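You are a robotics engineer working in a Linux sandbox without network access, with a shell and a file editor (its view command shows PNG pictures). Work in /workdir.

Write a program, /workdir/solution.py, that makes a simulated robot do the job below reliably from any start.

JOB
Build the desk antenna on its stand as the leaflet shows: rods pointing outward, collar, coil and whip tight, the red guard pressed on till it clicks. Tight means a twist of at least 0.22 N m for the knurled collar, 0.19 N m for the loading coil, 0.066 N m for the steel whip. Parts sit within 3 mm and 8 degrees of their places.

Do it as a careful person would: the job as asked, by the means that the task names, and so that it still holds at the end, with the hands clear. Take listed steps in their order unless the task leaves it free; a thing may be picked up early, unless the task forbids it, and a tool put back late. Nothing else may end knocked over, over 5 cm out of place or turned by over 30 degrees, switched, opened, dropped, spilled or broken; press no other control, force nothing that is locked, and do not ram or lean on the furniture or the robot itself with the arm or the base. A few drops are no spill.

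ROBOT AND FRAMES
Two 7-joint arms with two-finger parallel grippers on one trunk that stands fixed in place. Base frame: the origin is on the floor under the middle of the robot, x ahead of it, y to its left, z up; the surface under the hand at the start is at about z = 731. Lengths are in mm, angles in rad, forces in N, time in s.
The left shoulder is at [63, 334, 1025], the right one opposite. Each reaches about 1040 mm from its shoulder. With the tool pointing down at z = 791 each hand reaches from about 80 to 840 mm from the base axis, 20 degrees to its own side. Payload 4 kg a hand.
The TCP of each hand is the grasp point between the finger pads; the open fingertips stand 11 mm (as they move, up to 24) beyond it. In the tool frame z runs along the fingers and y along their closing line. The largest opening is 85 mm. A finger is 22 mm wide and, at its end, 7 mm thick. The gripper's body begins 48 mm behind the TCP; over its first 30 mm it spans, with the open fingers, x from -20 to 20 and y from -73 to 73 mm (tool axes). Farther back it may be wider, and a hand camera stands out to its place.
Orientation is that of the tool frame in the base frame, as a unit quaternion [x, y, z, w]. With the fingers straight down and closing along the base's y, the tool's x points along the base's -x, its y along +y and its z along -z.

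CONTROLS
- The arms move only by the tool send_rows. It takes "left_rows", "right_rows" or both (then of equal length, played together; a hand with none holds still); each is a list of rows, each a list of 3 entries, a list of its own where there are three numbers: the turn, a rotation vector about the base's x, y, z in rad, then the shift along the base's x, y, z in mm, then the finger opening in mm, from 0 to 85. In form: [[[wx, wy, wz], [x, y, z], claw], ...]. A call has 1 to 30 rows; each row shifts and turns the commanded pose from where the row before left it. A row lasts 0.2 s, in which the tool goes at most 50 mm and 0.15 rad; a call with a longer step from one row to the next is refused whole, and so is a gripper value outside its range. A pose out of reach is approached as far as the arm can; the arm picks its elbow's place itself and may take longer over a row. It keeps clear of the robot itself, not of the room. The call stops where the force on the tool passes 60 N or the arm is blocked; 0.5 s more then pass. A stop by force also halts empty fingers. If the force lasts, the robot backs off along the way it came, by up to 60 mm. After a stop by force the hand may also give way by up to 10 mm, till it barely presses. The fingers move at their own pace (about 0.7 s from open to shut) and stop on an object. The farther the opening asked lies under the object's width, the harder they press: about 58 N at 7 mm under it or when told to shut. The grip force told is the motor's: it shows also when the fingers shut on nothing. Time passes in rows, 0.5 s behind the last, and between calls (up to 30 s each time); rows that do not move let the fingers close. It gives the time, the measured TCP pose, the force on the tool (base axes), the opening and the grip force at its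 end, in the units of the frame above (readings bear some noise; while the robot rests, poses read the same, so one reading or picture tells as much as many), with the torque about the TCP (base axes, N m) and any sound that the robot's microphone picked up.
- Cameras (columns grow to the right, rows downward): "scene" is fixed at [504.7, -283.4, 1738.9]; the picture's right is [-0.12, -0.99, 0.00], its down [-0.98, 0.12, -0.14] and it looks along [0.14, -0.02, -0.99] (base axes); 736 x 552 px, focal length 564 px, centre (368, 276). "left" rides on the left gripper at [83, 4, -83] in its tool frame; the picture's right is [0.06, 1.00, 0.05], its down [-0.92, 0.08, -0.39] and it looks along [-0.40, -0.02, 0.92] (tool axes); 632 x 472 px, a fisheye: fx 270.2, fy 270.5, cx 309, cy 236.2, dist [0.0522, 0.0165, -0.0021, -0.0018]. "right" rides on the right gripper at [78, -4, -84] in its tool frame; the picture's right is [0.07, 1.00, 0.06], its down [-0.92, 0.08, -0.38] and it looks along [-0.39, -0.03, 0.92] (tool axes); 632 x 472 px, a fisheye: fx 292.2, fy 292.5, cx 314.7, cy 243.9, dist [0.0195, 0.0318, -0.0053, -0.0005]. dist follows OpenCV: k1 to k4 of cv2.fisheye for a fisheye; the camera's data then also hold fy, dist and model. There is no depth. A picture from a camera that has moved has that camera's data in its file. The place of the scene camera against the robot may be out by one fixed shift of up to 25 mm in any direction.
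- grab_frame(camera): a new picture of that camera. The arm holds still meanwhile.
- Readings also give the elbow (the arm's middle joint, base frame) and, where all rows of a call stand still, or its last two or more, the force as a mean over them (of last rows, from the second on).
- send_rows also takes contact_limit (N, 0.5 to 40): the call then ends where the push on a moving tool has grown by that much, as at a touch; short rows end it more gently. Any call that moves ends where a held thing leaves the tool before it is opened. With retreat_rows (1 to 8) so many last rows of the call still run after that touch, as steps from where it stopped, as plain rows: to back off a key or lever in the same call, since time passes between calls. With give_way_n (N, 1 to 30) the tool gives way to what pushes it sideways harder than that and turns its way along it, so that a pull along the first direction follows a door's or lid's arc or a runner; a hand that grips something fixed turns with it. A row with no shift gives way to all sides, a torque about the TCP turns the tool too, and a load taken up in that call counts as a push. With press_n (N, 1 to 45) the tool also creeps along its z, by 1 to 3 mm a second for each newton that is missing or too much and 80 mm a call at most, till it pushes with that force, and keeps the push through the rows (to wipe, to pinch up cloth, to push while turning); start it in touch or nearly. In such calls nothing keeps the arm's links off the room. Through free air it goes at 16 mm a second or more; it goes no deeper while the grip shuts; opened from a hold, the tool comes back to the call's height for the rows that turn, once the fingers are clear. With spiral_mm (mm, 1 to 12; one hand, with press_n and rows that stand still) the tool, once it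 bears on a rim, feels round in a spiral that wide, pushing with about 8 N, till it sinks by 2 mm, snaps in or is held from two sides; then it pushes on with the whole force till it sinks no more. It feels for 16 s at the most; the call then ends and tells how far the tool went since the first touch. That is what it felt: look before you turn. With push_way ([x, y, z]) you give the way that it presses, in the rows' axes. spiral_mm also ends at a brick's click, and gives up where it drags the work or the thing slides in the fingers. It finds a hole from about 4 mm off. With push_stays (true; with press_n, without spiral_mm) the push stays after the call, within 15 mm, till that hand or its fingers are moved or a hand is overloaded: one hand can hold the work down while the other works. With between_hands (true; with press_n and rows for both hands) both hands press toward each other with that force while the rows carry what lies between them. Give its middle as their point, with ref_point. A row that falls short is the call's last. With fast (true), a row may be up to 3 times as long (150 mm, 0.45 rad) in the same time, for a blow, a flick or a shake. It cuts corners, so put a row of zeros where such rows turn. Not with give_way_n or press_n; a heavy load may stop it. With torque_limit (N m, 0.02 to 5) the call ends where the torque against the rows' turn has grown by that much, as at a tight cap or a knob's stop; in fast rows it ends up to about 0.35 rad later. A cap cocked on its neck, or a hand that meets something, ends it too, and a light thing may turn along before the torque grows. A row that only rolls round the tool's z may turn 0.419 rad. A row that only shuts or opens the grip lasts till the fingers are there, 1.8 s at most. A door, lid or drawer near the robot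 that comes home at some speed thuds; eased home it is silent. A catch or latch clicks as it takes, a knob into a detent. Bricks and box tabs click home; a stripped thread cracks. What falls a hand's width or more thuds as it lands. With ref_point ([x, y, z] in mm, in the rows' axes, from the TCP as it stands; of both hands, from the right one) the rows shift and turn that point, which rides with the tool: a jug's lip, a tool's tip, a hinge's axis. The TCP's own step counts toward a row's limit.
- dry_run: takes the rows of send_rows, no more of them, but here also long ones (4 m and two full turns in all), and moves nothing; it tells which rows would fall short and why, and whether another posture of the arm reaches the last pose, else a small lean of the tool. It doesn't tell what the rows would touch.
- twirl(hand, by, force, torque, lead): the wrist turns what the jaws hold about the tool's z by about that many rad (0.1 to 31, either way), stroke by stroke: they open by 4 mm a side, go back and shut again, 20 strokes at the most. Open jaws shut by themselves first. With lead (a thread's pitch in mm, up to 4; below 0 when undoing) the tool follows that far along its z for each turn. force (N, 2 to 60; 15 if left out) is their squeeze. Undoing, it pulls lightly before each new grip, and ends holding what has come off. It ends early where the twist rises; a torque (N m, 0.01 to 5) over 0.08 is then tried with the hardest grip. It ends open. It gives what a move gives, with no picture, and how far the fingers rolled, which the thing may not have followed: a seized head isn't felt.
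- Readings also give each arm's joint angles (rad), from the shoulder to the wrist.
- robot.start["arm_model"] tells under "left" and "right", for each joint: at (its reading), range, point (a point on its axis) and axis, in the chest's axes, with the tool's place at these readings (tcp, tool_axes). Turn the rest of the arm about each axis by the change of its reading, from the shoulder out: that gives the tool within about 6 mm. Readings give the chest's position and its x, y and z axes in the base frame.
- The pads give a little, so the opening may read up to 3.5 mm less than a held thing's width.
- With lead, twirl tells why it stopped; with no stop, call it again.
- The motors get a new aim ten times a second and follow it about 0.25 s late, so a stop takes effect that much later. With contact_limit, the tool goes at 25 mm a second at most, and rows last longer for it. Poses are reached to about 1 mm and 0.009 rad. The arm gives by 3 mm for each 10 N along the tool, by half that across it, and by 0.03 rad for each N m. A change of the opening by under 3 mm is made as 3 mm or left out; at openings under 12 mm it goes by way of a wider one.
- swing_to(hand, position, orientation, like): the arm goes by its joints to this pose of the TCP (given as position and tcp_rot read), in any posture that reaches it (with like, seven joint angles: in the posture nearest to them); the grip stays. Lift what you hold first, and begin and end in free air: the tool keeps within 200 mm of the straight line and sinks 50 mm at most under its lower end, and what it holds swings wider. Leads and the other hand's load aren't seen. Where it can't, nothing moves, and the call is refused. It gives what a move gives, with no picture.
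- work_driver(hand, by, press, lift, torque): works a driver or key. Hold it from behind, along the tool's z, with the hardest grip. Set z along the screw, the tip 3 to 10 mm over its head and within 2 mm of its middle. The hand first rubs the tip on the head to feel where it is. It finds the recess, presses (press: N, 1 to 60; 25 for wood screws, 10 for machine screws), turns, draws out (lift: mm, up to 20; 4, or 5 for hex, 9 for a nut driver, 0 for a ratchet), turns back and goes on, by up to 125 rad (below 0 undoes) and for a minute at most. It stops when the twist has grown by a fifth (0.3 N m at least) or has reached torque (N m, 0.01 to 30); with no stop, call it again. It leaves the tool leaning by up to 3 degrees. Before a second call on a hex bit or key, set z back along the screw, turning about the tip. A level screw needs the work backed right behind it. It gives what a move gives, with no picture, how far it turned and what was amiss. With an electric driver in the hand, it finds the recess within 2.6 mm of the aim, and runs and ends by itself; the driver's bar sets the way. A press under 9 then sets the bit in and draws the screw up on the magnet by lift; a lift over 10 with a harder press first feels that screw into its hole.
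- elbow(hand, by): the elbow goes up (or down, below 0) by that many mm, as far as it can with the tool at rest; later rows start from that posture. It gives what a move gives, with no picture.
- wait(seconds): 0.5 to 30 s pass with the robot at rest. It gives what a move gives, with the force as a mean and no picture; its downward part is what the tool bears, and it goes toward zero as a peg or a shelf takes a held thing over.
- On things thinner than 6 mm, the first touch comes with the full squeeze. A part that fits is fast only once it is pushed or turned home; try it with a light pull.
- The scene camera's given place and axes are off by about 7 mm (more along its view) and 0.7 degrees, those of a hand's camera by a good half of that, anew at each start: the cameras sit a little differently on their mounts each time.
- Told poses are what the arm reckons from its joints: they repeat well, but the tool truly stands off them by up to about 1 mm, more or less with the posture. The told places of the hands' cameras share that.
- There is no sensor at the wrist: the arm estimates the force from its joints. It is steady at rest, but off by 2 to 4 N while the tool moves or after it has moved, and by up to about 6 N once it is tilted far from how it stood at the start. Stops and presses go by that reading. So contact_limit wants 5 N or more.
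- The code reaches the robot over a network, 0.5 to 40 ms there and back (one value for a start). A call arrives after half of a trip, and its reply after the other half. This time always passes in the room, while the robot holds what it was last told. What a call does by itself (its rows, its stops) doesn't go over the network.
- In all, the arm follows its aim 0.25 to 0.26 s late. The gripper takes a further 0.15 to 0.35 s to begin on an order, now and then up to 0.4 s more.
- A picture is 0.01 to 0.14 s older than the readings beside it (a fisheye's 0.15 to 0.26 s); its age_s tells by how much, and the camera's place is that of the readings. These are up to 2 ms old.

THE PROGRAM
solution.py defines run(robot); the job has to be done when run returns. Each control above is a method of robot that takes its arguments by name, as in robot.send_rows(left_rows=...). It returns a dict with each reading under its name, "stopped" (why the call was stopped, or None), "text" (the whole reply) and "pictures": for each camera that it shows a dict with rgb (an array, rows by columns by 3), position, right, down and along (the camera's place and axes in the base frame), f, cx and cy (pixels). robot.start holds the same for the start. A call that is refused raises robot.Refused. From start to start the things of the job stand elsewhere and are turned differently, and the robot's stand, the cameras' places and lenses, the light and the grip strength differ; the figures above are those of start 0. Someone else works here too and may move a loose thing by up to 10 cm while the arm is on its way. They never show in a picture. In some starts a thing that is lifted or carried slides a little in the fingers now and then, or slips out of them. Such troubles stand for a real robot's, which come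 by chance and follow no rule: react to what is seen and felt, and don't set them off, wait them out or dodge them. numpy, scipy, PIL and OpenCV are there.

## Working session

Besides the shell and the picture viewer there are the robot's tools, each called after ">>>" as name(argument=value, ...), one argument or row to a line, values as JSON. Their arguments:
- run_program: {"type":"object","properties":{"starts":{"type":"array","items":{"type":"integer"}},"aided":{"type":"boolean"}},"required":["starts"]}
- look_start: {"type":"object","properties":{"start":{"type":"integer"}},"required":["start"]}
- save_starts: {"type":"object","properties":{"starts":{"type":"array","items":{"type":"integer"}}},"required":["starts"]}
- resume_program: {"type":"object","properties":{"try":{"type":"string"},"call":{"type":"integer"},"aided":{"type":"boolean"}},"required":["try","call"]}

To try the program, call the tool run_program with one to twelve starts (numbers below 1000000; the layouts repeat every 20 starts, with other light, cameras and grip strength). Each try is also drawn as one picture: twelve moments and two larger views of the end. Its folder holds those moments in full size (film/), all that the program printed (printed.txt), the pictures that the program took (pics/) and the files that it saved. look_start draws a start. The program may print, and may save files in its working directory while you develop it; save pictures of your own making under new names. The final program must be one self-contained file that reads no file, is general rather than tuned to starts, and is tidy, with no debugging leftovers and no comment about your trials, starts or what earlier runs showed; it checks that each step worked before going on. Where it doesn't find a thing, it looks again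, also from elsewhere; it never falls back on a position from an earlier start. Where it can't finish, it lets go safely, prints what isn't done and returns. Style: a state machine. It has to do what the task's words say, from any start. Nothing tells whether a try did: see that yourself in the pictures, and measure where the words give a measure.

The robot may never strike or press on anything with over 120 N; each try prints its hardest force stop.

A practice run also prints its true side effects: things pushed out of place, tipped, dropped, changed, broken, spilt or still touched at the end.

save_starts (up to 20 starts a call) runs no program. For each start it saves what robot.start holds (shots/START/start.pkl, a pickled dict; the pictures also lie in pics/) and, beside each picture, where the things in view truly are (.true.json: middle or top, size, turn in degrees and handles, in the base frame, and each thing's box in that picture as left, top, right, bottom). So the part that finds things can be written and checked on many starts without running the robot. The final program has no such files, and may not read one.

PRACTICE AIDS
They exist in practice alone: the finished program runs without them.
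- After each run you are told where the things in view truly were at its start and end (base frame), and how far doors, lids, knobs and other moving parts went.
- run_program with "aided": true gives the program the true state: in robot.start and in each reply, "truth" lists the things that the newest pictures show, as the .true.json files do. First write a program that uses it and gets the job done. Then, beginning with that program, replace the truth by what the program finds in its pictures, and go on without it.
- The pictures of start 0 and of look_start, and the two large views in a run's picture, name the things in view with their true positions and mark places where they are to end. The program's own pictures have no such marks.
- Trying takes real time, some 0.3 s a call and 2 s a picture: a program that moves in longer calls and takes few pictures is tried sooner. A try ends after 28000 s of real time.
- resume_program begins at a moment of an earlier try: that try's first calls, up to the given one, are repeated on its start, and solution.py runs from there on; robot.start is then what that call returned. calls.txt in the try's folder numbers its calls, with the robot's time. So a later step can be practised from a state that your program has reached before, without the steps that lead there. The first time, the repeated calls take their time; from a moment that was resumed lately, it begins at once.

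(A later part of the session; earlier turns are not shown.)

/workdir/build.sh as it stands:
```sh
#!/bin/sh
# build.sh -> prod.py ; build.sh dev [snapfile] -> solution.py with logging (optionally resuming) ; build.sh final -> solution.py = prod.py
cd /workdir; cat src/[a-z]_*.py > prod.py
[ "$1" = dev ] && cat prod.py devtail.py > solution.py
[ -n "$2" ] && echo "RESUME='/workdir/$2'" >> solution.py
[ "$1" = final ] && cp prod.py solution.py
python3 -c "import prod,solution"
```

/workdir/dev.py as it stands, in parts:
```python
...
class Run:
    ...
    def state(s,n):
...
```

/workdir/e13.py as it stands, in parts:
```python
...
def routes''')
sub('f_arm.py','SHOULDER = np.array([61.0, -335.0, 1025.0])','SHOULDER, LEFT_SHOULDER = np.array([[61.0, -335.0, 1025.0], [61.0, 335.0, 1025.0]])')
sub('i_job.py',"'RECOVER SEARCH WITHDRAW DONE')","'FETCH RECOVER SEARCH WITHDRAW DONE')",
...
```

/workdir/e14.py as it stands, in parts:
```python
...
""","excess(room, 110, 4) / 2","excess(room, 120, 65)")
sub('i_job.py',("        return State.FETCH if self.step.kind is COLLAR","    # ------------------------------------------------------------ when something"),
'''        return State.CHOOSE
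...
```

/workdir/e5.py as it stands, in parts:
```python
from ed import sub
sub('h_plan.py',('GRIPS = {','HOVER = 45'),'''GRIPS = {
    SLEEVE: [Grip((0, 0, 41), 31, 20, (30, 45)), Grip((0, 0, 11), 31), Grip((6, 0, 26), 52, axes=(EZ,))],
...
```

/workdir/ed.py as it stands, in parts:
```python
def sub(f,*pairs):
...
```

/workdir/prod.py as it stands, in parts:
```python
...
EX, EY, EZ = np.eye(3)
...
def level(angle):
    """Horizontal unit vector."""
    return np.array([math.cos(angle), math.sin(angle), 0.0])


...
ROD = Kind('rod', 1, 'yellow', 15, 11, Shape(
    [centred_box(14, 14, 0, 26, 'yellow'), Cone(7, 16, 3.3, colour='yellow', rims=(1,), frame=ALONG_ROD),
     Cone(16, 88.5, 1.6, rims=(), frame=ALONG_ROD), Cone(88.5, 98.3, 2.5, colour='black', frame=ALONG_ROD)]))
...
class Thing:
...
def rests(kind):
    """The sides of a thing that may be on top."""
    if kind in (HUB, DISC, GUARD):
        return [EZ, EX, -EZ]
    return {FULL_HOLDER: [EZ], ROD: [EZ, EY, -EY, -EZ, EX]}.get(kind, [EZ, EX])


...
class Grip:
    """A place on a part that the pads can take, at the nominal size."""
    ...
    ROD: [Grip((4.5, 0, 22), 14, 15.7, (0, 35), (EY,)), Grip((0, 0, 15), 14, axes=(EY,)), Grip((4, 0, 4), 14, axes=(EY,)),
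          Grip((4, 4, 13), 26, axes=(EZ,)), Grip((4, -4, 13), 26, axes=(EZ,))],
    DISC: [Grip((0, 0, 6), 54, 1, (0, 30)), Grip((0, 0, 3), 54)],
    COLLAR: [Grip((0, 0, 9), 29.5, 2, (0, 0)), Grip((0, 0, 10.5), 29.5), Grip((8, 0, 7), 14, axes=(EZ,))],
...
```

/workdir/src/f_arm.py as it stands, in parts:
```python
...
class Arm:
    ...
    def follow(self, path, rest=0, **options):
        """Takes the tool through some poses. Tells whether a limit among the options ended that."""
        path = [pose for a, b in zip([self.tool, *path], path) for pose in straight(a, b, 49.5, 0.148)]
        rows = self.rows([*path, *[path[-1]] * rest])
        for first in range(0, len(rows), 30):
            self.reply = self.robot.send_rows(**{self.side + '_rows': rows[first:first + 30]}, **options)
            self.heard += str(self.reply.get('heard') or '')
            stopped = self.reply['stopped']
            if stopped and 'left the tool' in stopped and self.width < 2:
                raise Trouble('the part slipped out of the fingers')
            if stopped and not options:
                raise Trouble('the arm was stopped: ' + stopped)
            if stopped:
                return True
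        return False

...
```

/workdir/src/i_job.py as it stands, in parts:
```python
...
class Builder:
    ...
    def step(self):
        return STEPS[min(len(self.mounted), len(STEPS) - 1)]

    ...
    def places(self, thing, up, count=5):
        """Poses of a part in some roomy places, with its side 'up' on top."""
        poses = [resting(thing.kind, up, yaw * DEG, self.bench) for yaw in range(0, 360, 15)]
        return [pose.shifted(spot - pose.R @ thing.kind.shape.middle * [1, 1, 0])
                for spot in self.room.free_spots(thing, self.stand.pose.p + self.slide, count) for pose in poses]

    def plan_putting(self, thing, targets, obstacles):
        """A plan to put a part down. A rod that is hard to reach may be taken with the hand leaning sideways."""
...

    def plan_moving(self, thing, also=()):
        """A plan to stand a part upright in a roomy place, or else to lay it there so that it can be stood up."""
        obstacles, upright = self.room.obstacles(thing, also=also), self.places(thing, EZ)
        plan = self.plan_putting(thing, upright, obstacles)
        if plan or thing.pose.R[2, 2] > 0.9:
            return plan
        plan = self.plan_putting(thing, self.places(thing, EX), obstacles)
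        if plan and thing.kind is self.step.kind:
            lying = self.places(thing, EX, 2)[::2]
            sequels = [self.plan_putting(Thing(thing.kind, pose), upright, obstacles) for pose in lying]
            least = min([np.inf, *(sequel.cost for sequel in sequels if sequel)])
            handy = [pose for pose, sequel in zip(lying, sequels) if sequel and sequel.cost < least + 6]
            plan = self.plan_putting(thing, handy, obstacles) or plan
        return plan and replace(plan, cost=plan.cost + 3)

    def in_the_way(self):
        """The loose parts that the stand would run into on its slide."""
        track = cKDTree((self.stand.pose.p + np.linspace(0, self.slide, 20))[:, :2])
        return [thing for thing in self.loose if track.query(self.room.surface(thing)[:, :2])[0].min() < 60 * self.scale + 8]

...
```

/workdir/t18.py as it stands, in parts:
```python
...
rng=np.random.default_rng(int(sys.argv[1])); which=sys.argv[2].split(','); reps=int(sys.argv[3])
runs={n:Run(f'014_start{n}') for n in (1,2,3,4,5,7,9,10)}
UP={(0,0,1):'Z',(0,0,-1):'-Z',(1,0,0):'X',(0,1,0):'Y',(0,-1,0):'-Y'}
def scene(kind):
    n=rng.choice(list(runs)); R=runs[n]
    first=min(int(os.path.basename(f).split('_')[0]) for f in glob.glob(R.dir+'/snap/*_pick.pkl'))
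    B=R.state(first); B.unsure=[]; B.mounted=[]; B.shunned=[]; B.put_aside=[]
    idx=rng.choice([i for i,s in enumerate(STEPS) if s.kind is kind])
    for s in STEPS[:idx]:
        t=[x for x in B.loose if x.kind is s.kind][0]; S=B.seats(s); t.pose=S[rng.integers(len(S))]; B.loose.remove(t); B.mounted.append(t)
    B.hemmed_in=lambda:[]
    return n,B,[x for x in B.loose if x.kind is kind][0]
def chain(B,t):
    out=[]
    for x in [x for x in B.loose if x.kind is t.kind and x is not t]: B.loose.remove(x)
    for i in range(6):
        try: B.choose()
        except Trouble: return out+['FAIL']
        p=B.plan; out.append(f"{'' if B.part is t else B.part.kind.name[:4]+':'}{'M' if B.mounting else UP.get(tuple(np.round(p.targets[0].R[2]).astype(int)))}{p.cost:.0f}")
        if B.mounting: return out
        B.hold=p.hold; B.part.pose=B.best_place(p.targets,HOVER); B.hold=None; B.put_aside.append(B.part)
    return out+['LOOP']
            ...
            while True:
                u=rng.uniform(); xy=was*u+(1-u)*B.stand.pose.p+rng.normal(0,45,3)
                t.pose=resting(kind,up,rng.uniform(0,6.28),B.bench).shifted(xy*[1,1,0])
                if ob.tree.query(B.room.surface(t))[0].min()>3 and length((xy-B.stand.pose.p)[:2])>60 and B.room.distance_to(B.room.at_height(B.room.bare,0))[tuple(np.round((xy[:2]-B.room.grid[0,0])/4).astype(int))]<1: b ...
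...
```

```bash
cd /workdir && cat src/e_find.py; cat ed.py
```

```text
# ---------------------------------------------------------------- finding things

def match(thing, views, share=0.6):
    """The pictures' mean agreement with a thing; near pictures count more."""
    scores = [(view.agreement(thing, share=share), length(view.camera.p - thing.pose.p) ** -2) for view in views]
    scores = [(score[0], weight) for score, weight in scores if score is not None]
    return sum(s * w for s, w in scores) / sum(w for _, w in scores) if scores else 0.0


def nearest_views(views, point, count):
    showing = [view for view in views if sample(view.clear, view.project(point[None]))[0]]
    return sorted(showing, key=lambda view: length(view.camera.p - point))[:count]


def ring_response(rgb, radius):
    x, y = np.meshgrid(*[np.arange(-radius - 3, radius + 4, dtype=np.float32)] * 2)
    ring = np.exp(-((np.hypot(x, y) - radius) / 1.2) ** 2) / (x * x + y * y + 1e-3) / (4 * math.pi * radius)
    grain = grain_of(rgb)
    return cv2.filter2D(grain[..., 0], -1, ring * (x * x - y * y)) + cv2.filter2D(grain[..., 1], -1, ring * 2 * x * y)


def blobs(kind, view, allowed, count):
    """Pixels where a blob of a kind's colour and size shows over an allowed place."""
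    bench = view.bench
    cell = kind.size * bench.scale / 7
    x, y = np.meshgrid(*(np.arange(low - 100, high + 100, cell, np.float32) for low, high in (BENCH_X, BENCH_Y)))
    points = np.dstack([x, y, np.full(x.shape, bench.table + kind.height * bench.scale)])
    steep = unit(view.camera.p - points)[..., 2] > 0.6
    if not steep.any():
        return np.zeros((0, 2))
    window = np.ix_(steep.any(1), steep.any(0))
    points = points[window]
    pixels = view.project(points)
    rgb, clear = sample(view.rgb, pixels), (sample(view.clear, pixels) * steep[window]).astype(np.float32)
    colour = likeness(kind.colour, rgb).astype(np.float32) * clear
    inner, outer = (cv2.GaussianBlur(colour, (0, 0), sigma) / (cv2.GaussianBlur(clear, (0, 0), sigma) + 1e-3)
                    for sigma in (4, 8))
    response = inner - outer if kind.colour in (*HUES, 'steel') else ring_response(rgb, 7) * inner
    peaks = (response == cv2.dilate(response, np.ones((9, 9)))) & (response > 0.04) & (clear > 0)
    peaks[peaks] = allowed(points[peaks])
    return pixels[peaks][np.argsort(-response[peaks])[:count]]


def resting(kind, up, yaw, bench):
    """The pose of a thing that lies at the base frame's axis with its side 'up' on top."""
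    R = turn(yaw * EZ) @ (turn(math.pi * EY) if up[2] < -0.9 else turn_onto(up, EZ))
    return Pose((bench.table - bench.scale * (kind.shape.hull @ R[2]).min()) * EZ, R)


def yaws(kind, up):
    if abs(up[2]) > 0.9 and kind.folds == 0:
        return [0.0]
    reach = np.linalg.norm(np.cross(kind.shape.hull - kind.height * EZ, up), axis=1).max()
    period = 2 * math.pi / (kind.folds if abs(up[2]) > 0.9 else 1)
    return np.linspace(0, period, 2 * math.ceil(period / min(0.3, 5 / reach) / 2), endpoint=False)


def guesses(kind, view, pixel, ups, height=0.0, count=2):
    """The resting poses that explain a blob best, on the table or higher up with their middle at a height."""
    bench, scored = view.bench, []
    spread = (5 + 0.2 * kind.size) * view.focal[0] / length(view.on_level(pixel, bench.table) - view.camera.p)
    shifts = np.dstack(np.meshgrid(*[np.linspace(-spread, spread, 11)] * 2)).reshape(-1, 2)
    for up in ups:
        for yaw in yaws(kind, up):
            pose = resting(kind, up, yaw, bench)
            middle = pose(kind.height * bench.scale * EZ)
            z = max(middle[2], height)
            scores = view.agreement(Thing(kind, pose.shifted(view.on_level(pixel, z) - middle)), shifts)
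            if scores is not None:
                place = view.on_level(pixel + shifts[scores.argmax()], z)
                scored.append((scores.max(), Thing(kind, pose.shifted(place - middle))))
    return sorted(scored, key=lambda pair: -pair[0])[:count]


def middle_of(thing, bench):
    return thing.pose(thing.kind.height * bench.scale * EZ)


def detect(kind, views, ups, allowed, count=5):
    """Things of a kind that rest on the table, with their matches, the best first."""
    bench, found = views[0].bench, []
    seeds = [(view, pixel, view.on_level(pixel, bench.table + kind.height * bench.scale))
             for view in views for pixel in blobs(kind, view, allowed, count)]
    tried = []
    for view, pixel, place in sorted(seeds, key=lambda seed: length(seed[2] - seed[0].camera.p)):
        if sum(length(place - other) < 4 + kind.size / 2 for other in tried) >= 2:
            continue
        near = nearest_views(views, place, 4)
        for score, thing in guesses(kind, view, pixel, ups):
            tried.append(place)
            if score > 0.15:
                fit(thing, near, ON_TABLE, (4, 2.5, 1.5))
                found.append((match(thing, near) * (1 if len(near) > 1 else 0.7), thing))
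    return distinct(found, bench)


def reversed_copy(thing, bench):
    """A lying thing turned end for end about the middle of its body."""
    return Thing(thing.kind, thing.pose.turned(turn(math.pi * thing.pose.R[:, 0]), middle_of(thing, bench)))


def outline_match(thing, views):
    """How well the red in the pictures fills the outline of a convex thing."""
    scores = []
    for view in views:
        outline = view.project(thing.pose(thing.kind.shape.hull * view.bench.scale))
        corner = outline.min(0) - 5
        columns, rows = (4 * (outline.max(0) + 5 - corner)).astype(int)
        inside = cv2.fillConvexPoly(np.zeros((rows, columns), np.uint8),
                                    cv2.convexHull(np.round(4 * (outline - corner)).astype(np.int32)), 1)
        rgb = sample(view.rgb, corner + np.dstack(np.meshgrid(np.arange(columns), np.arange(rows))) / 4)
        redness = (rgb[..., 0] - rgb[..., 1]) / (rgb[..., 0] + 20)
        scores.append(np.corrcoef(inside.ravel(), redness.ravel())[0, 1])
    return float(np.mean(scores))


def stud_match(thing, views):
    """How rough the picture that sees the coil most from its side is where the stud should be."""
    view = min(views, key=lambda view: abs(unit(view.eye(thing) - 48 * EZ)[2]))
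    stud = thing.pose(COIL.shape.skin[COIL.shape.skin[:, 2] > 47] * view.bench.scale)
    return float(np.linalg.norm(sample(view.grain, view.project(stud)), axis=1).mean()) + 2 * match(thing, views)


def fit_over_table(thing, views, freedoms, reaches=COARSE):
    """A fit that does not leave the thing sunk in the table."""
    bench = views[0].bench
    sunk = bench.table - fit(thing, views, freedoms, reaches).pose(thing.kind.shape.hull * bench.scale)[:, 2].min()
    return fit(Thing(thing.kind, thing.pose.shifted(sunk * EZ)), views, ON_TABLE, FINE) if sunk > 2.5 else thing


def orient(thing, views, freedoms):
    """Fits a round part both ways round, and keeps the way that the pictures show."""
    both = [fit_over_table(one, views, freedoms) for one in (reversed_copy(thing, views[0].bench), thing)]
    judge = {GUARD: outline_match, COIL: stud_match}.get(thing.kind, match) if abs(thing.pose.R[2, 2]) < 0.7 else match
    thing.pose = max(both, key=lambda one: judge(one, views)).pose


def rests(kind):
    """The sides of a thing that may be on top."""
    if kind in (HUB, DISC, GUARD):
        return [EZ, EX, -EZ]
    return {FULL_HOLDER: [EZ], ROD: [EZ, EY, -EY, -EZ, EX]}.get(kind, [EZ, EX])


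def detect_anywhere(kind, views, known):
    """Things of a kind in any pose, from blobs of the first picture that the others show too, but for known things."""
    view, bench, found = views[0], views[0].bench, []
    alike = [thing for thing in known if thing.kind.colour == kind.colour or {thing.kind, kind} < {SLEEVE, COIL, GUARD}]
    pixels = [blobs(kind, one.without(alike), lambda points: points[:, 0] > 0, 6) for one in views]
    for pixel in pixels[0]:
        points = np.array([view.on_level(pixel, bench.table + height) for height in range(3, 220, 3)])
        misses = [np.linalg.norm(other.project(points)[:, None] - theirs, axis=2).min(1)
                  for other, theirs in zip(views[1:], pixels[1:]) if len(theirs)]
        support = sum(np.exp(-(miss / (3 + 0.3 * kind.size)) ** 2) for miss in misses) - (points[:, 2] - bench.table) / 700
        if support.max() < 0.3:
            continue
        point = points[support.argmax()]
        for score, thing in guesses(kind, view, pixel, rests(kind), point[2], 3):
            if score > 0.12:
                found.append((match(fit(thing, views, ANYHOW, (5, 3, 2)), views), thing))
    return [pair for pair in distinct(found + [(1.0, thing) for thing in alike], bench) if pair[1] not in alike]


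def settle_pose(thing, views):
    """Finds a part's pose in close pictures, and returns the match."""
    bench, kind = views[0].bench, thing.kind
    middle = middle_of(thing, bench)
    options = [Thing(kind, thing.pose)]
    options += [one for view in views for _, one in guesses(kind, view, view.project(middle), rests(kind), middle[2])]
    best = max((fit_over_table(one, views, ANYHOW, (10, 7, *COARSE[1:])) for one in options), key=lambda one: match(one, views))
    if kind not in (ROD, WHIP) and (len(rests(kind)) > 2 or best.pose.R[2, 2] < 0.7):
        orient(best, views, ANYHOW)
    if kind.folds == 0 and abs(best.pose.R[2, 2]) < 0.99:
        best.pose = best.pose * Pose(np.zeros(3), turn(bearing(best.pose.R[2]) * EZ))
    up = max([EX, EY, EZ, -EX, -EY, -EZ], key=lambda side: side @ best.pose.R[2])
    if angle_between(up, best.pose.R[2]) < 8 * DEG:
        flat = Thing(kind, best.pose.turned(turn_onto(best.pose.R @ up, EZ), middle_of(best, bench)))
        above = flat.pose(kind.shape.hull * bench.scale)[:, 2].min() - bench.table
        flat.pose = flat.pose.shifted(-above * (above < 3) * EZ)
        fit(flat, views, ON_TABLE if above < 3 else UPRIGHT, FINE)
        best = flat if match(flat, views) > 0.88 * match(best, views) else best
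    thing.pose = best.pose
    return match(thing, views)


def find_stand(views):
    """The stand, with a first measure of the table's height and the kit's size; None if it is not there."""
    bench, best = views[0].bench, (0.8 * SEEN, None, Bench())
    seeds = [(length(view.on_level(pixel, bench.table) - view.camera.p), view.on_level(pixel, bench.table + STAND.height))
             for view in views for pixel in blobs(STAND, view, lambda points: within_bench(points[:, 0], points[:, 1]), 2)]
    places = distinct([(-far, Thing(STAND, Pose(place - STAND.height * EZ))) for far, place in seeds], bench)
    for _, stand in places:
        vars(bench).update(vars(Bench()))
        near = nearest_views(views, stand.pose.p, 5)
        if len(near) > 1:
            calibrate(bench, [stand], near, (14, 10, 7, 4, 3), mount=False)
            if 0.85 < bench.scale < 1.15 and match(stand, near) > best[0]:
                best = match(stand, near), stand, copy.copy(bench)
    vars(bench).update(vars(best[2]))
    return best[1]


def square_up(stand, views):
    """Finds how the square on the post is turned."""
    near = nearest_views(views, stand.pose(84 * EZ), 8)
    options = [Thing(STAND, Pose(stand.pose.p, turn(yaw * DEG * EZ))) for yaw in range(0, 90, 6)]
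    stand.pose = fit(max(options, key=lambda one: match(one, near)), near, ON_TABLE, (2, 1.5, 1.5)).pose


def distinct(found, bench):
    kept = []
    for score, thing in sorted(found, key=lambda pair: -pair[0]):
        if all(length(middle_of(thing, bench) - middle_of(other, bench)) > thing.kind.size for _, other in kept):
            kept.append((score, thing))
    return kept

def sub(f,*pairs):
    f='/workdir/src/'+f if '/' not in f else f; s=open(f).read()
    for a,b in zip(pairs[::2],pairs[1::2]):
        if isinstance(a,tuple):
            assert s.count(a[0])==1,(s.count(a[0]),a[0]); i=s.index(a[0]); j=s.index(a[1],i+1) if a[1] else len(s); s=s[:i]+b+s[j:]
        else:
            assert s.count(a)==1,(s.count(a),a); s=s.replace(a,b)
    open(f,'w').write(s)
```

```bash
cd /workdir && cat > e15.py <<'E'
from ed import sub
sub('i_job.py',("    def plan_moving(self","    def in_the_way(self"),'''    def plan_moving(self, thing, also=()):
        """A plan to stand a part upright in a roomy place, or else to lay it there so that the next move gets it further."""
        obstacles, sides = self.room.obstacles(thing, also=also), [EZ, EX, max(rests(thing.kind), key=thing.pose.R[2].dot)]
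        for moves, up in enumerate(sides):
            plan = self.plan_putting(thing, self.places(thing, up), obstacles)
            if plan and moves and thing.kind is self.step.kind:
                lying, further = self.places(thing, up, 2)[::2], self.places(thing, sides[moves - 1])
                sequels = [self.plan_putting(Thing(thing.kind, pose), further, obstacles) for pose in lying]
                least = min([np.inf, *(sequel.cost for sequel in sequels if sequel)])
                handy = [pose for pose, sequel in zip(lying, sequels) if sequel and sequel.cost < least + 6]
                plan = self.plan_putting(thing, handy, obstacles) or plan
            if plan or up @ thing.pose.R[2] > 0.9:
                return plan and replace(plan, cost=plan.cost + 3 * moves)
        return None

''')
sub('f_arm.py',"""        for first in range(0, len(rows), 30):
""","""        for first in range(0, len(rows), 30):
            width = self.width
""","'left the tool' in stopped and self.width < 2:","'left the tool' in stopped and self.width < width - 3:")
E
python3 e15.py && ./build.sh dev && cat > t42.py <<'E'
import sys; sys.argv=['',0,'',0]
from t18 import *
for name in ('026_start14','026_start18'):
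    R=Run(name); n=max(int(os.path.basename(f).split('_')[0]) for f in glob.glob(R.dir+'/snap/*_choose.pkl')); B=R.state(n)
    t=[x for x in B.loose if x.kind is ROD][0]; t0=time.time(); print(chain(B,t),time.time()-t0)
E
python3 t42.py; grep -h "left the tool" runs/02[0-6]*/log.txt | grep -v ' w 0.0 ' | cut -c1-200
```

```text
['Y9', 'X13', 'Z4', 'M5'] 9.609999895095825
['Y9', 'X11', 'Z5', 'M9'] 10.05141019821167
  # 539 955.5 29 torque_=0.9 [ 662.5 -265.   927.5] F [ 0.  -4.2 -1.4] T -0.16 w 18.4 0 q [ 0.3 -0.2  1.3 -1.6] stopped in row 25 : the held thing left the tool  | z891 y53 t5
  # 233 427.6 4 [ 454.9 -361.6  811.8] F [ 0.2 -2.8 -0.8] T -0.16 w 37.1 2 q [ 0.1 -0.2  1.3 -0.2] stopped in row 4 : the held thing left the tool  | z745 y156 t0
hub, pick: the arm was stopped: stopped in row 4 (right hand): the held thing left the tool; the commanded pose is now the measured one
```

```bash
cd /workdir && python3 - <<'E'
s=open('t18.py').read()
s=s.replace("runs={n:Run(f'014_start{n}') for n in (1,2,3,4,5,7,9,10)}","runs={n:Run(f'{r}_start{n}') for r,ns in (('014',(3,4,7,9)),('023',(1,5,6,10)),('026',(0,2,8,11,12,13,14,18))) for n in ns}")
s=s.replace("""    first=min(int(os.path.basename(f).split('_')[0]) for f in glob.glob(R.dir+'/snap/*_pick.pkl'))
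""","""    num=lambda k:[int(os.path.basename(f).split('_')[0]) for f in glob.glob(R.dir+f'/snap/*_{k}.pkl')]
    first=max(i for i in num('pick') if i<min(num('carry')))
""")
s=s.replace("for i in range(6):","for i in range(8):")
open('t18.py','w').write(s)
E
(timeout 560 python3 t18.py 1 rod 5 > v/o1.txt 2>&1 &  timeout 560 python3 t18.py 2 whip,hub,sleeve,disc 5 > v/o2.txt 2>&1; wait); cat v/o1.txt v/o2.txt
```

```text
rod Z Z20>M6 | guar:X3>FAIL(s10 r487 d88 g29) | M4 | M13 | M5
rod Y coil:Z6>FAIL(s8 r582 d76 g32) | X35>Z6>M5 | Y9>X14>Z7>M4 | Y9>X11>M16 | X17>Z4>M4
rod -Y X40>Z4>M5 | FAIL(s9 r356 d73 g16) | -Y27>X18>M40 | -Y10>X15>Z4>M4 | X14>M18
rod -Z X15>M15 | -Z7>X9>Z4>M5 | -Z7>X9>M33 | X30>M19 | X18>M19
rod X Z8>M5 | Z20>M5 | Z11>M4 | Z4>M5 | Z13>M4
whip Z M0 | M1 | M2 | M0 | M1
whip X Z37>M0 | Z6>M0 | X3>Z7>M0 | X4>Z5>M0 | X4>Z9>M1
hub Z M2 | M2 | M2 | M2 | M2
hub X X3>Z6>M2 | M6 | X3>M21 | M7 | M13
hub -Z X29>M4 | X9>M4 | X8>M14 | X17>M4 | X11>M4
sleeve Z M2 | M2 | M2 | M2 | M2
sleeve X X3>M5 | X4>Z8>M2 | Z13>M2 | Z10>M2 | M7
disc Z M0 | M1 | M0 | M1 | M1
disc X Z8>M1 | Z18>M1 | Z19>M1 | X3>Z9>M1 | X19>M7
disc -Z X7>M6 | X8>M10 | -Z17>X13>Z8>M1 | X9>M11 | X7>Z11>M0
```

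```bash
cd /workdir; cat t26.py; python3 t26.py runs/026*
```

```text
from dev import *
import re
for d in sys.argv[1:]:
    d=d.replace('runs/','').rstrip('/')
    try: R=Run(d)
    except Exception as e: continue
    L=open(f'runs/{d}/log.txt').read()
    ms=[(m.group(1),int(m.group(2))) for m in re.finditer(r'^> release (collar|insulator|coil|whip|guard) call (\d+)',L,re.M)]
    out=[]
    for nm,n in ms:
        T={}
        for k in range(max(0,n-15),n+1):
            if k<len(R.calls) and R.calls[k]: T.update({t['name']:t for t in R.calls[k][2].get('truth') or []})
        s=T['antenna stand']['yaw']
        out.append(nm[:4]+':'+','.join(f"{(T[x]['yaw']-s+180)%360-180:.0f}" for x in ('knurled collar','loading coil','steel whip')[:{'collar':1,'insulator':1,'coil':2}.get(nm,3)] if x in T))
    tw=re.findall(r'^= tighten RELEASE n (\d+) twist (\S+) .*grip (\d+)',L,re.M)
    if out: print(d,*out,tw)
026_start0 coll:69 insu:69 coil:67,-10 whip:68,-13,-117 guar:68,-13,-117 [('2', '0.70', '57'), ('2', '0.49', '57'), ('1', '0.51', '58')]
026_start11 coll:30 insu:30 coil:28,76 whip:28,71,-81 guar:28,71,-81 [('1', '0.64', '67'), ('2', '0.56', '67'), ('1', '0.45', '67')]
026_start12 coll:-4 insu:-4 coil:-5,-36 whip:-5,-37,153 guar:-5,-37,153 [('3', '0.48', '44'), ('2', '0.48', '44'), ('2', '0.38', '44')]
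026_start13 coll:-108 insu:-108 coil:-109,-76 whip:-100,-75,164 guar:-100,-75,164 [('3', '0.48', '90'), ('4', '0.53', '90'), ('1', '0.66', '89')]
026_start2 coll:-118 insu:-118 coil:-119,84 whip:-119,83,172 guar:-120,82,171 [('12', '0.30', '50'), ('2', '0.52', '51'), ('12', '0.19', '51')]
026_start8 coll:101 insu:101 coil:99,-180 whip:99,177,130 guar:99,177,130 [('3', '0.46', '50'), ('2', '0.58', '50'), ('1', '0.47', '50')]
```

```bash
cd /workdir && cat > t43.py <<'E'
from dev import *
R=Run(sys.argv[1]); a,b=int(sys.argv[2]),int(sys.argv[3]); last=None
for n in range(a,min(b,len(R.calls))):
    c=R.calls[n]; T={t['name']:t for t in c[2].get('truth') or []}
    y=[T[x]['yaw'] if x in T else None for x in ('antenna stand','cross hub','clamp disc','knurled collar','insulator','loading coil')]
    if y[0] is not None and y[3] is not None:
        key=round(y[3]-y[0])
        if key!=last: print(n,c[0],y,key,c[2].get('right_wrist_torque'),c[2].get('right_ft_force'),c[2].get('right_grip_width'),T['knurled collar']['centre'],T['knurled collar']['tilt'])
        last=key
E
grep '^> ' runs/026_start13/log.txt | awk '{printf "%s:%s:%s ",$2,substr($3,1,4),$5}' | tail -c 1100; echo; python3 t43.py 026_start13 440 790 | tail -22
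```

```text
 carry:disc:209 insert:disc:216 release:disc:218 check:disc:220 choose:coll:221 pick:coll:221 carry:coll:231 insert:coll:241 steady:coll:242 screw:coll:248 screw:coll:251 screw:coll:260 screw:coll:267 screw:coll:275 screw:coll:283 screw:coll:292 screw:coll:300 screw:coll:307 screw:coll:331 screw:coll:365 tighten:coll:386 release:coll:405 check:coll:416 choose:insu:417 pick:insu:417 carry:insu:427 insert:insu:432 release:insu:433 check:insu:435 choose:coil:436 pick:coil:436 set_down:coil:448 choose:coil:455 pick:coil:455 carry:coil:465 insert:coil:476 steady:coil:477 screw:coil:483 screw:coil:486 screw:coil:494 screw:coil:503 screw:coil:511 screw:coil:520 screw:coil:531 tighten:coil:552 release:coil:573 check:coil:584 choose:whip:585 pick:whip:585 carry:whip:595 insert:whip:599 steady:whip:600 screw:whip:606 screw:whip:609 screw:whip:616 screw:whip:623 screw:whip:643 screw:whip:684 tighten:whip:711 release:whip:726 check:whip:737 choose:guar:738 pick:guar:738 carry:guar:746 insert:guar:756 release:guar:757 check:guar:759 press:guar:760 check:guar:782 choose:guar:783 withdraw:guar:783 
440 grab_frame [68.0, 70.0, 100.0, -40.0, -54.0, 150.0] -108 None None None [482.0, -269.0, 859.0] 0
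567 send_rows [68.0, 70.0, 100.0, -41.0, -54.0, -2.0] -109 [-0.13, 0.04, 0.61] [-0.4, 1.8, 0.9] 24.9 [482.0, -269.0, 859.0] 0
603 send_rows [68.0, 69.0, 99.0, -40.0, -55.0, -8.0] -108 [-0.09, 0.02, 0.06] [0.6, -3.2, 0.1] 14.7 [481.0, -269.0, 859.0] 0
608 send_rows [68.0, 69.0, 99.0, -39.0, -54.0, -8.0] -107 [-0.04, -0.14, 0.18] [0.2, -4.0, 1.8] 15.2 [481.0, -269.0, 859.0] 0
614 send_rows [68.0, 69.0, 99.0, -38.0, -53.0, -7.0] -106 [0.02, 0.14, 0.12] [-3.6, 0.5, 1.0] 15.2 [481.0, -269.0, 859.0] 0
617 send_rows [68.0, 69.0, 98.0, -37.0, -52.0, -7.0] -105 [-0.15, -0.05, 0.06] [-0.7, 0.4, 1.4] 23.1 [481.0, -269.0, 859.0] 0
623 send_rows [68.0, 69.0, 98.0, -36.0, -52.0, -7.0] -104 [-0.17, -0.04, 0.1] [-1.1, 0.0, 1.4] 23.1 [481.0, -269.0, 859.0] 0
630 send_rows [68.0, 69.0, 98.0, -35.0, -51.0, -7.0] -103 [-0.07, 0.2, 0.12] [-0.9, -4.3, 1.2] 15.2 [481.0, -269.0, 859.0] 0
644 send_rows [68.0, 69.0, 98.0, -34.0, -50.0, -6.0] -102 [0.01, -0.02, 0.04] [-0.9, -0.1, 0.4] 23.1 [481.0, -268.0, 859.0] 0
656 send_rows [68.0, 69.0, 97.0, -33.0, -49.0, -6.0] -101 [0.05, 0.03, 0.15] [1.2, -2.0, 2.3] 15.2 [481.0, -268.0, 859.0] 0
670 send_rows [68.0, 69.0, 97.0, -32.0, -49.0, -6.0] -100 [0.26, -0.08, 0.17] [0.9, -2.6, 0.6] 15.2 [481.0, -268.0, 859.0] 0
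```

```bash
cd /workdir && cat > e16.py <<'E'
from ed import sub
sub('h_plan.py',"""          Grip((4, 4, 13), 26, axes=(EZ,)), Grip((4, -4, 13), 26, axes=(EZ,))],
""","""          Grip((4, 4, 13), 26, axes=(EZ,)), Grip((4, -4, 13), 26, axes=(EZ,)),
          Grip((35, 0, 21), 3.2, axes=(EY, EZ)), Grip((70, 0, 21), 3.2, axes=(EY, EZ))],
""")
sub('f_arm.py',"self.width < width - 3:","self.width < width - 2:")
E
python3 e16.py && ./build.sh dev && python3 - <<'E'
s=open('t18.py').read()
s=s.replace("xy=was*u+(1-u)*B.stand.pose.p+rng.normal(0,45,3)","xy=was*u+(1-u)*B.stand.pose.p+rng.normal(0,45,3)\n                if os.environ.get('NEAR'): xy=B.stand.pose.p+rng.uniform(60,120)*level(rng.uniform(0,6.28))")
open('t18.py','w').write(s)
E
cp prod.py v/prod_bg.py
(NEAR=1 nohup python3 t18.py 1 rod,collar,insulator 6 > v/o1.txt 2>&1 &) ; (NEAR=1 nohup python3 t18.py 2 whip,coil,guard,disc,hub,sleeve 6 > v/o2.txt 2>&1 &); sleep 570; cat v/o1.txt v/o2.txt
```

```text
rod Z Z32>M5 | Z13>M5 | M8 | Z8>M4 | M4 | M11
rod Y X34>Z7>M5 | X28>Z4>M4 | Y25>X15>Z4>M4 | X16>Z4>M5 | X21>Z8>M4 | X16>Z7>M4
rod -Y X20>Z4>M4 | X36>Z4>M8 | -Y14>X15>Z9>M4 | -Y11>X15>Z4>M5 | X28>Z5>M5 | X31>Z4>M5
rod -Z -Z19>X9>M19 | X28>Z4>M6 | X9>Z4>M4 | X19>Z4>M5 | X19>M16 | insu:Z0>FAIL(s7 r777 d103 g18)
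rod X Z8>M5 | Z32>M5 | Z45>M4 | Z5>M5 | Z32>M5 | X23>Z4>M4
collar Z M3 | Z3>M1 | Z20>M0 | Z18>M0 | Z16>M5 | M10
collar X X4>Z4>M4 | X16>Z5>M1 | X7>Z7>M0 | X8>Z9>M0 | Z6>M1 | Z11>M1
insulator Z M4 | FAIL(s18 r773 d103 g38) | Z20>M3 | M7 | Z15>M3 | FAIL(s13 r483 d72 g15)
insulator X X13>M12 | Z13>M3 | Z34>M3 | X10>Z8>M3 | Z5>M3 | whip:Z1>X25>Z6>M3
whip Z M10 | M15 | M7 | M9 | M2 | M1
whip X X21>M5 | Z20>M0 | Z31>M1 | Z41>M1 | Z4>M0 | Z20>M0
coil Z M1 | M2 | Z9>M0 | M9 | FAIL(s14 r647 d75 g18) | Z11>M0
coil X Z9>M0 | X19>Z7>M0 | FAIL(s8 r567 d82 g22) | X9>Z4>M0 | Z6>M0 | guar:X3>FAIL(s6 r476 d77 g19)
guard Z FAIL(s18 r713 d75 g14) | M8 | M1 | M1 | FAIL(s0 r691 d88 g19) | M0
guard X FAIL(s0 r713 d85 g27) | X8>M8 | FAIL(s4 r785 d107 g38) | X11>M7 | M11 | M9
guard -Z -Z7>X12>M8 | -Z6>X11>M5 | -Z9>X9>M4 | -Z6>X12>M5 | -Z11>X11>M5 | -Z6>X10>M5
disc Z M1 | Z8>M1 | FAIL(s1 r694 d97 g33) | M3 | Z17>M1 | M7
disc X M16 | X21>M6 | Z9>M1 | M6 | insu:Z0>FAIL(s12 r454 d90 g25) | Z11>M1
disc -Z -Z24>X9>M14 | X28>M8 | X8>Z11>M1 | -Z8>X8>Z11>M1 | -Z7>X15>M14 | X16>Z11>M0
hub Z M1 | M5 | Z0>M2 | M1 | Z0>M1 | Z0>M2
hub X M4 | X3>M11 | X3>M11 | X4>M4 | Z22>M2 | X4>M4
hub -Z -Z6>X8>M4 | X8>M4 | X7>M7 | X11>M6 | X21>M4 | -Z7>X9>M5
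```

```bash
cd /workdir && pkill -f t18.py; ./build.sh dev
```

```text
(no output)
```

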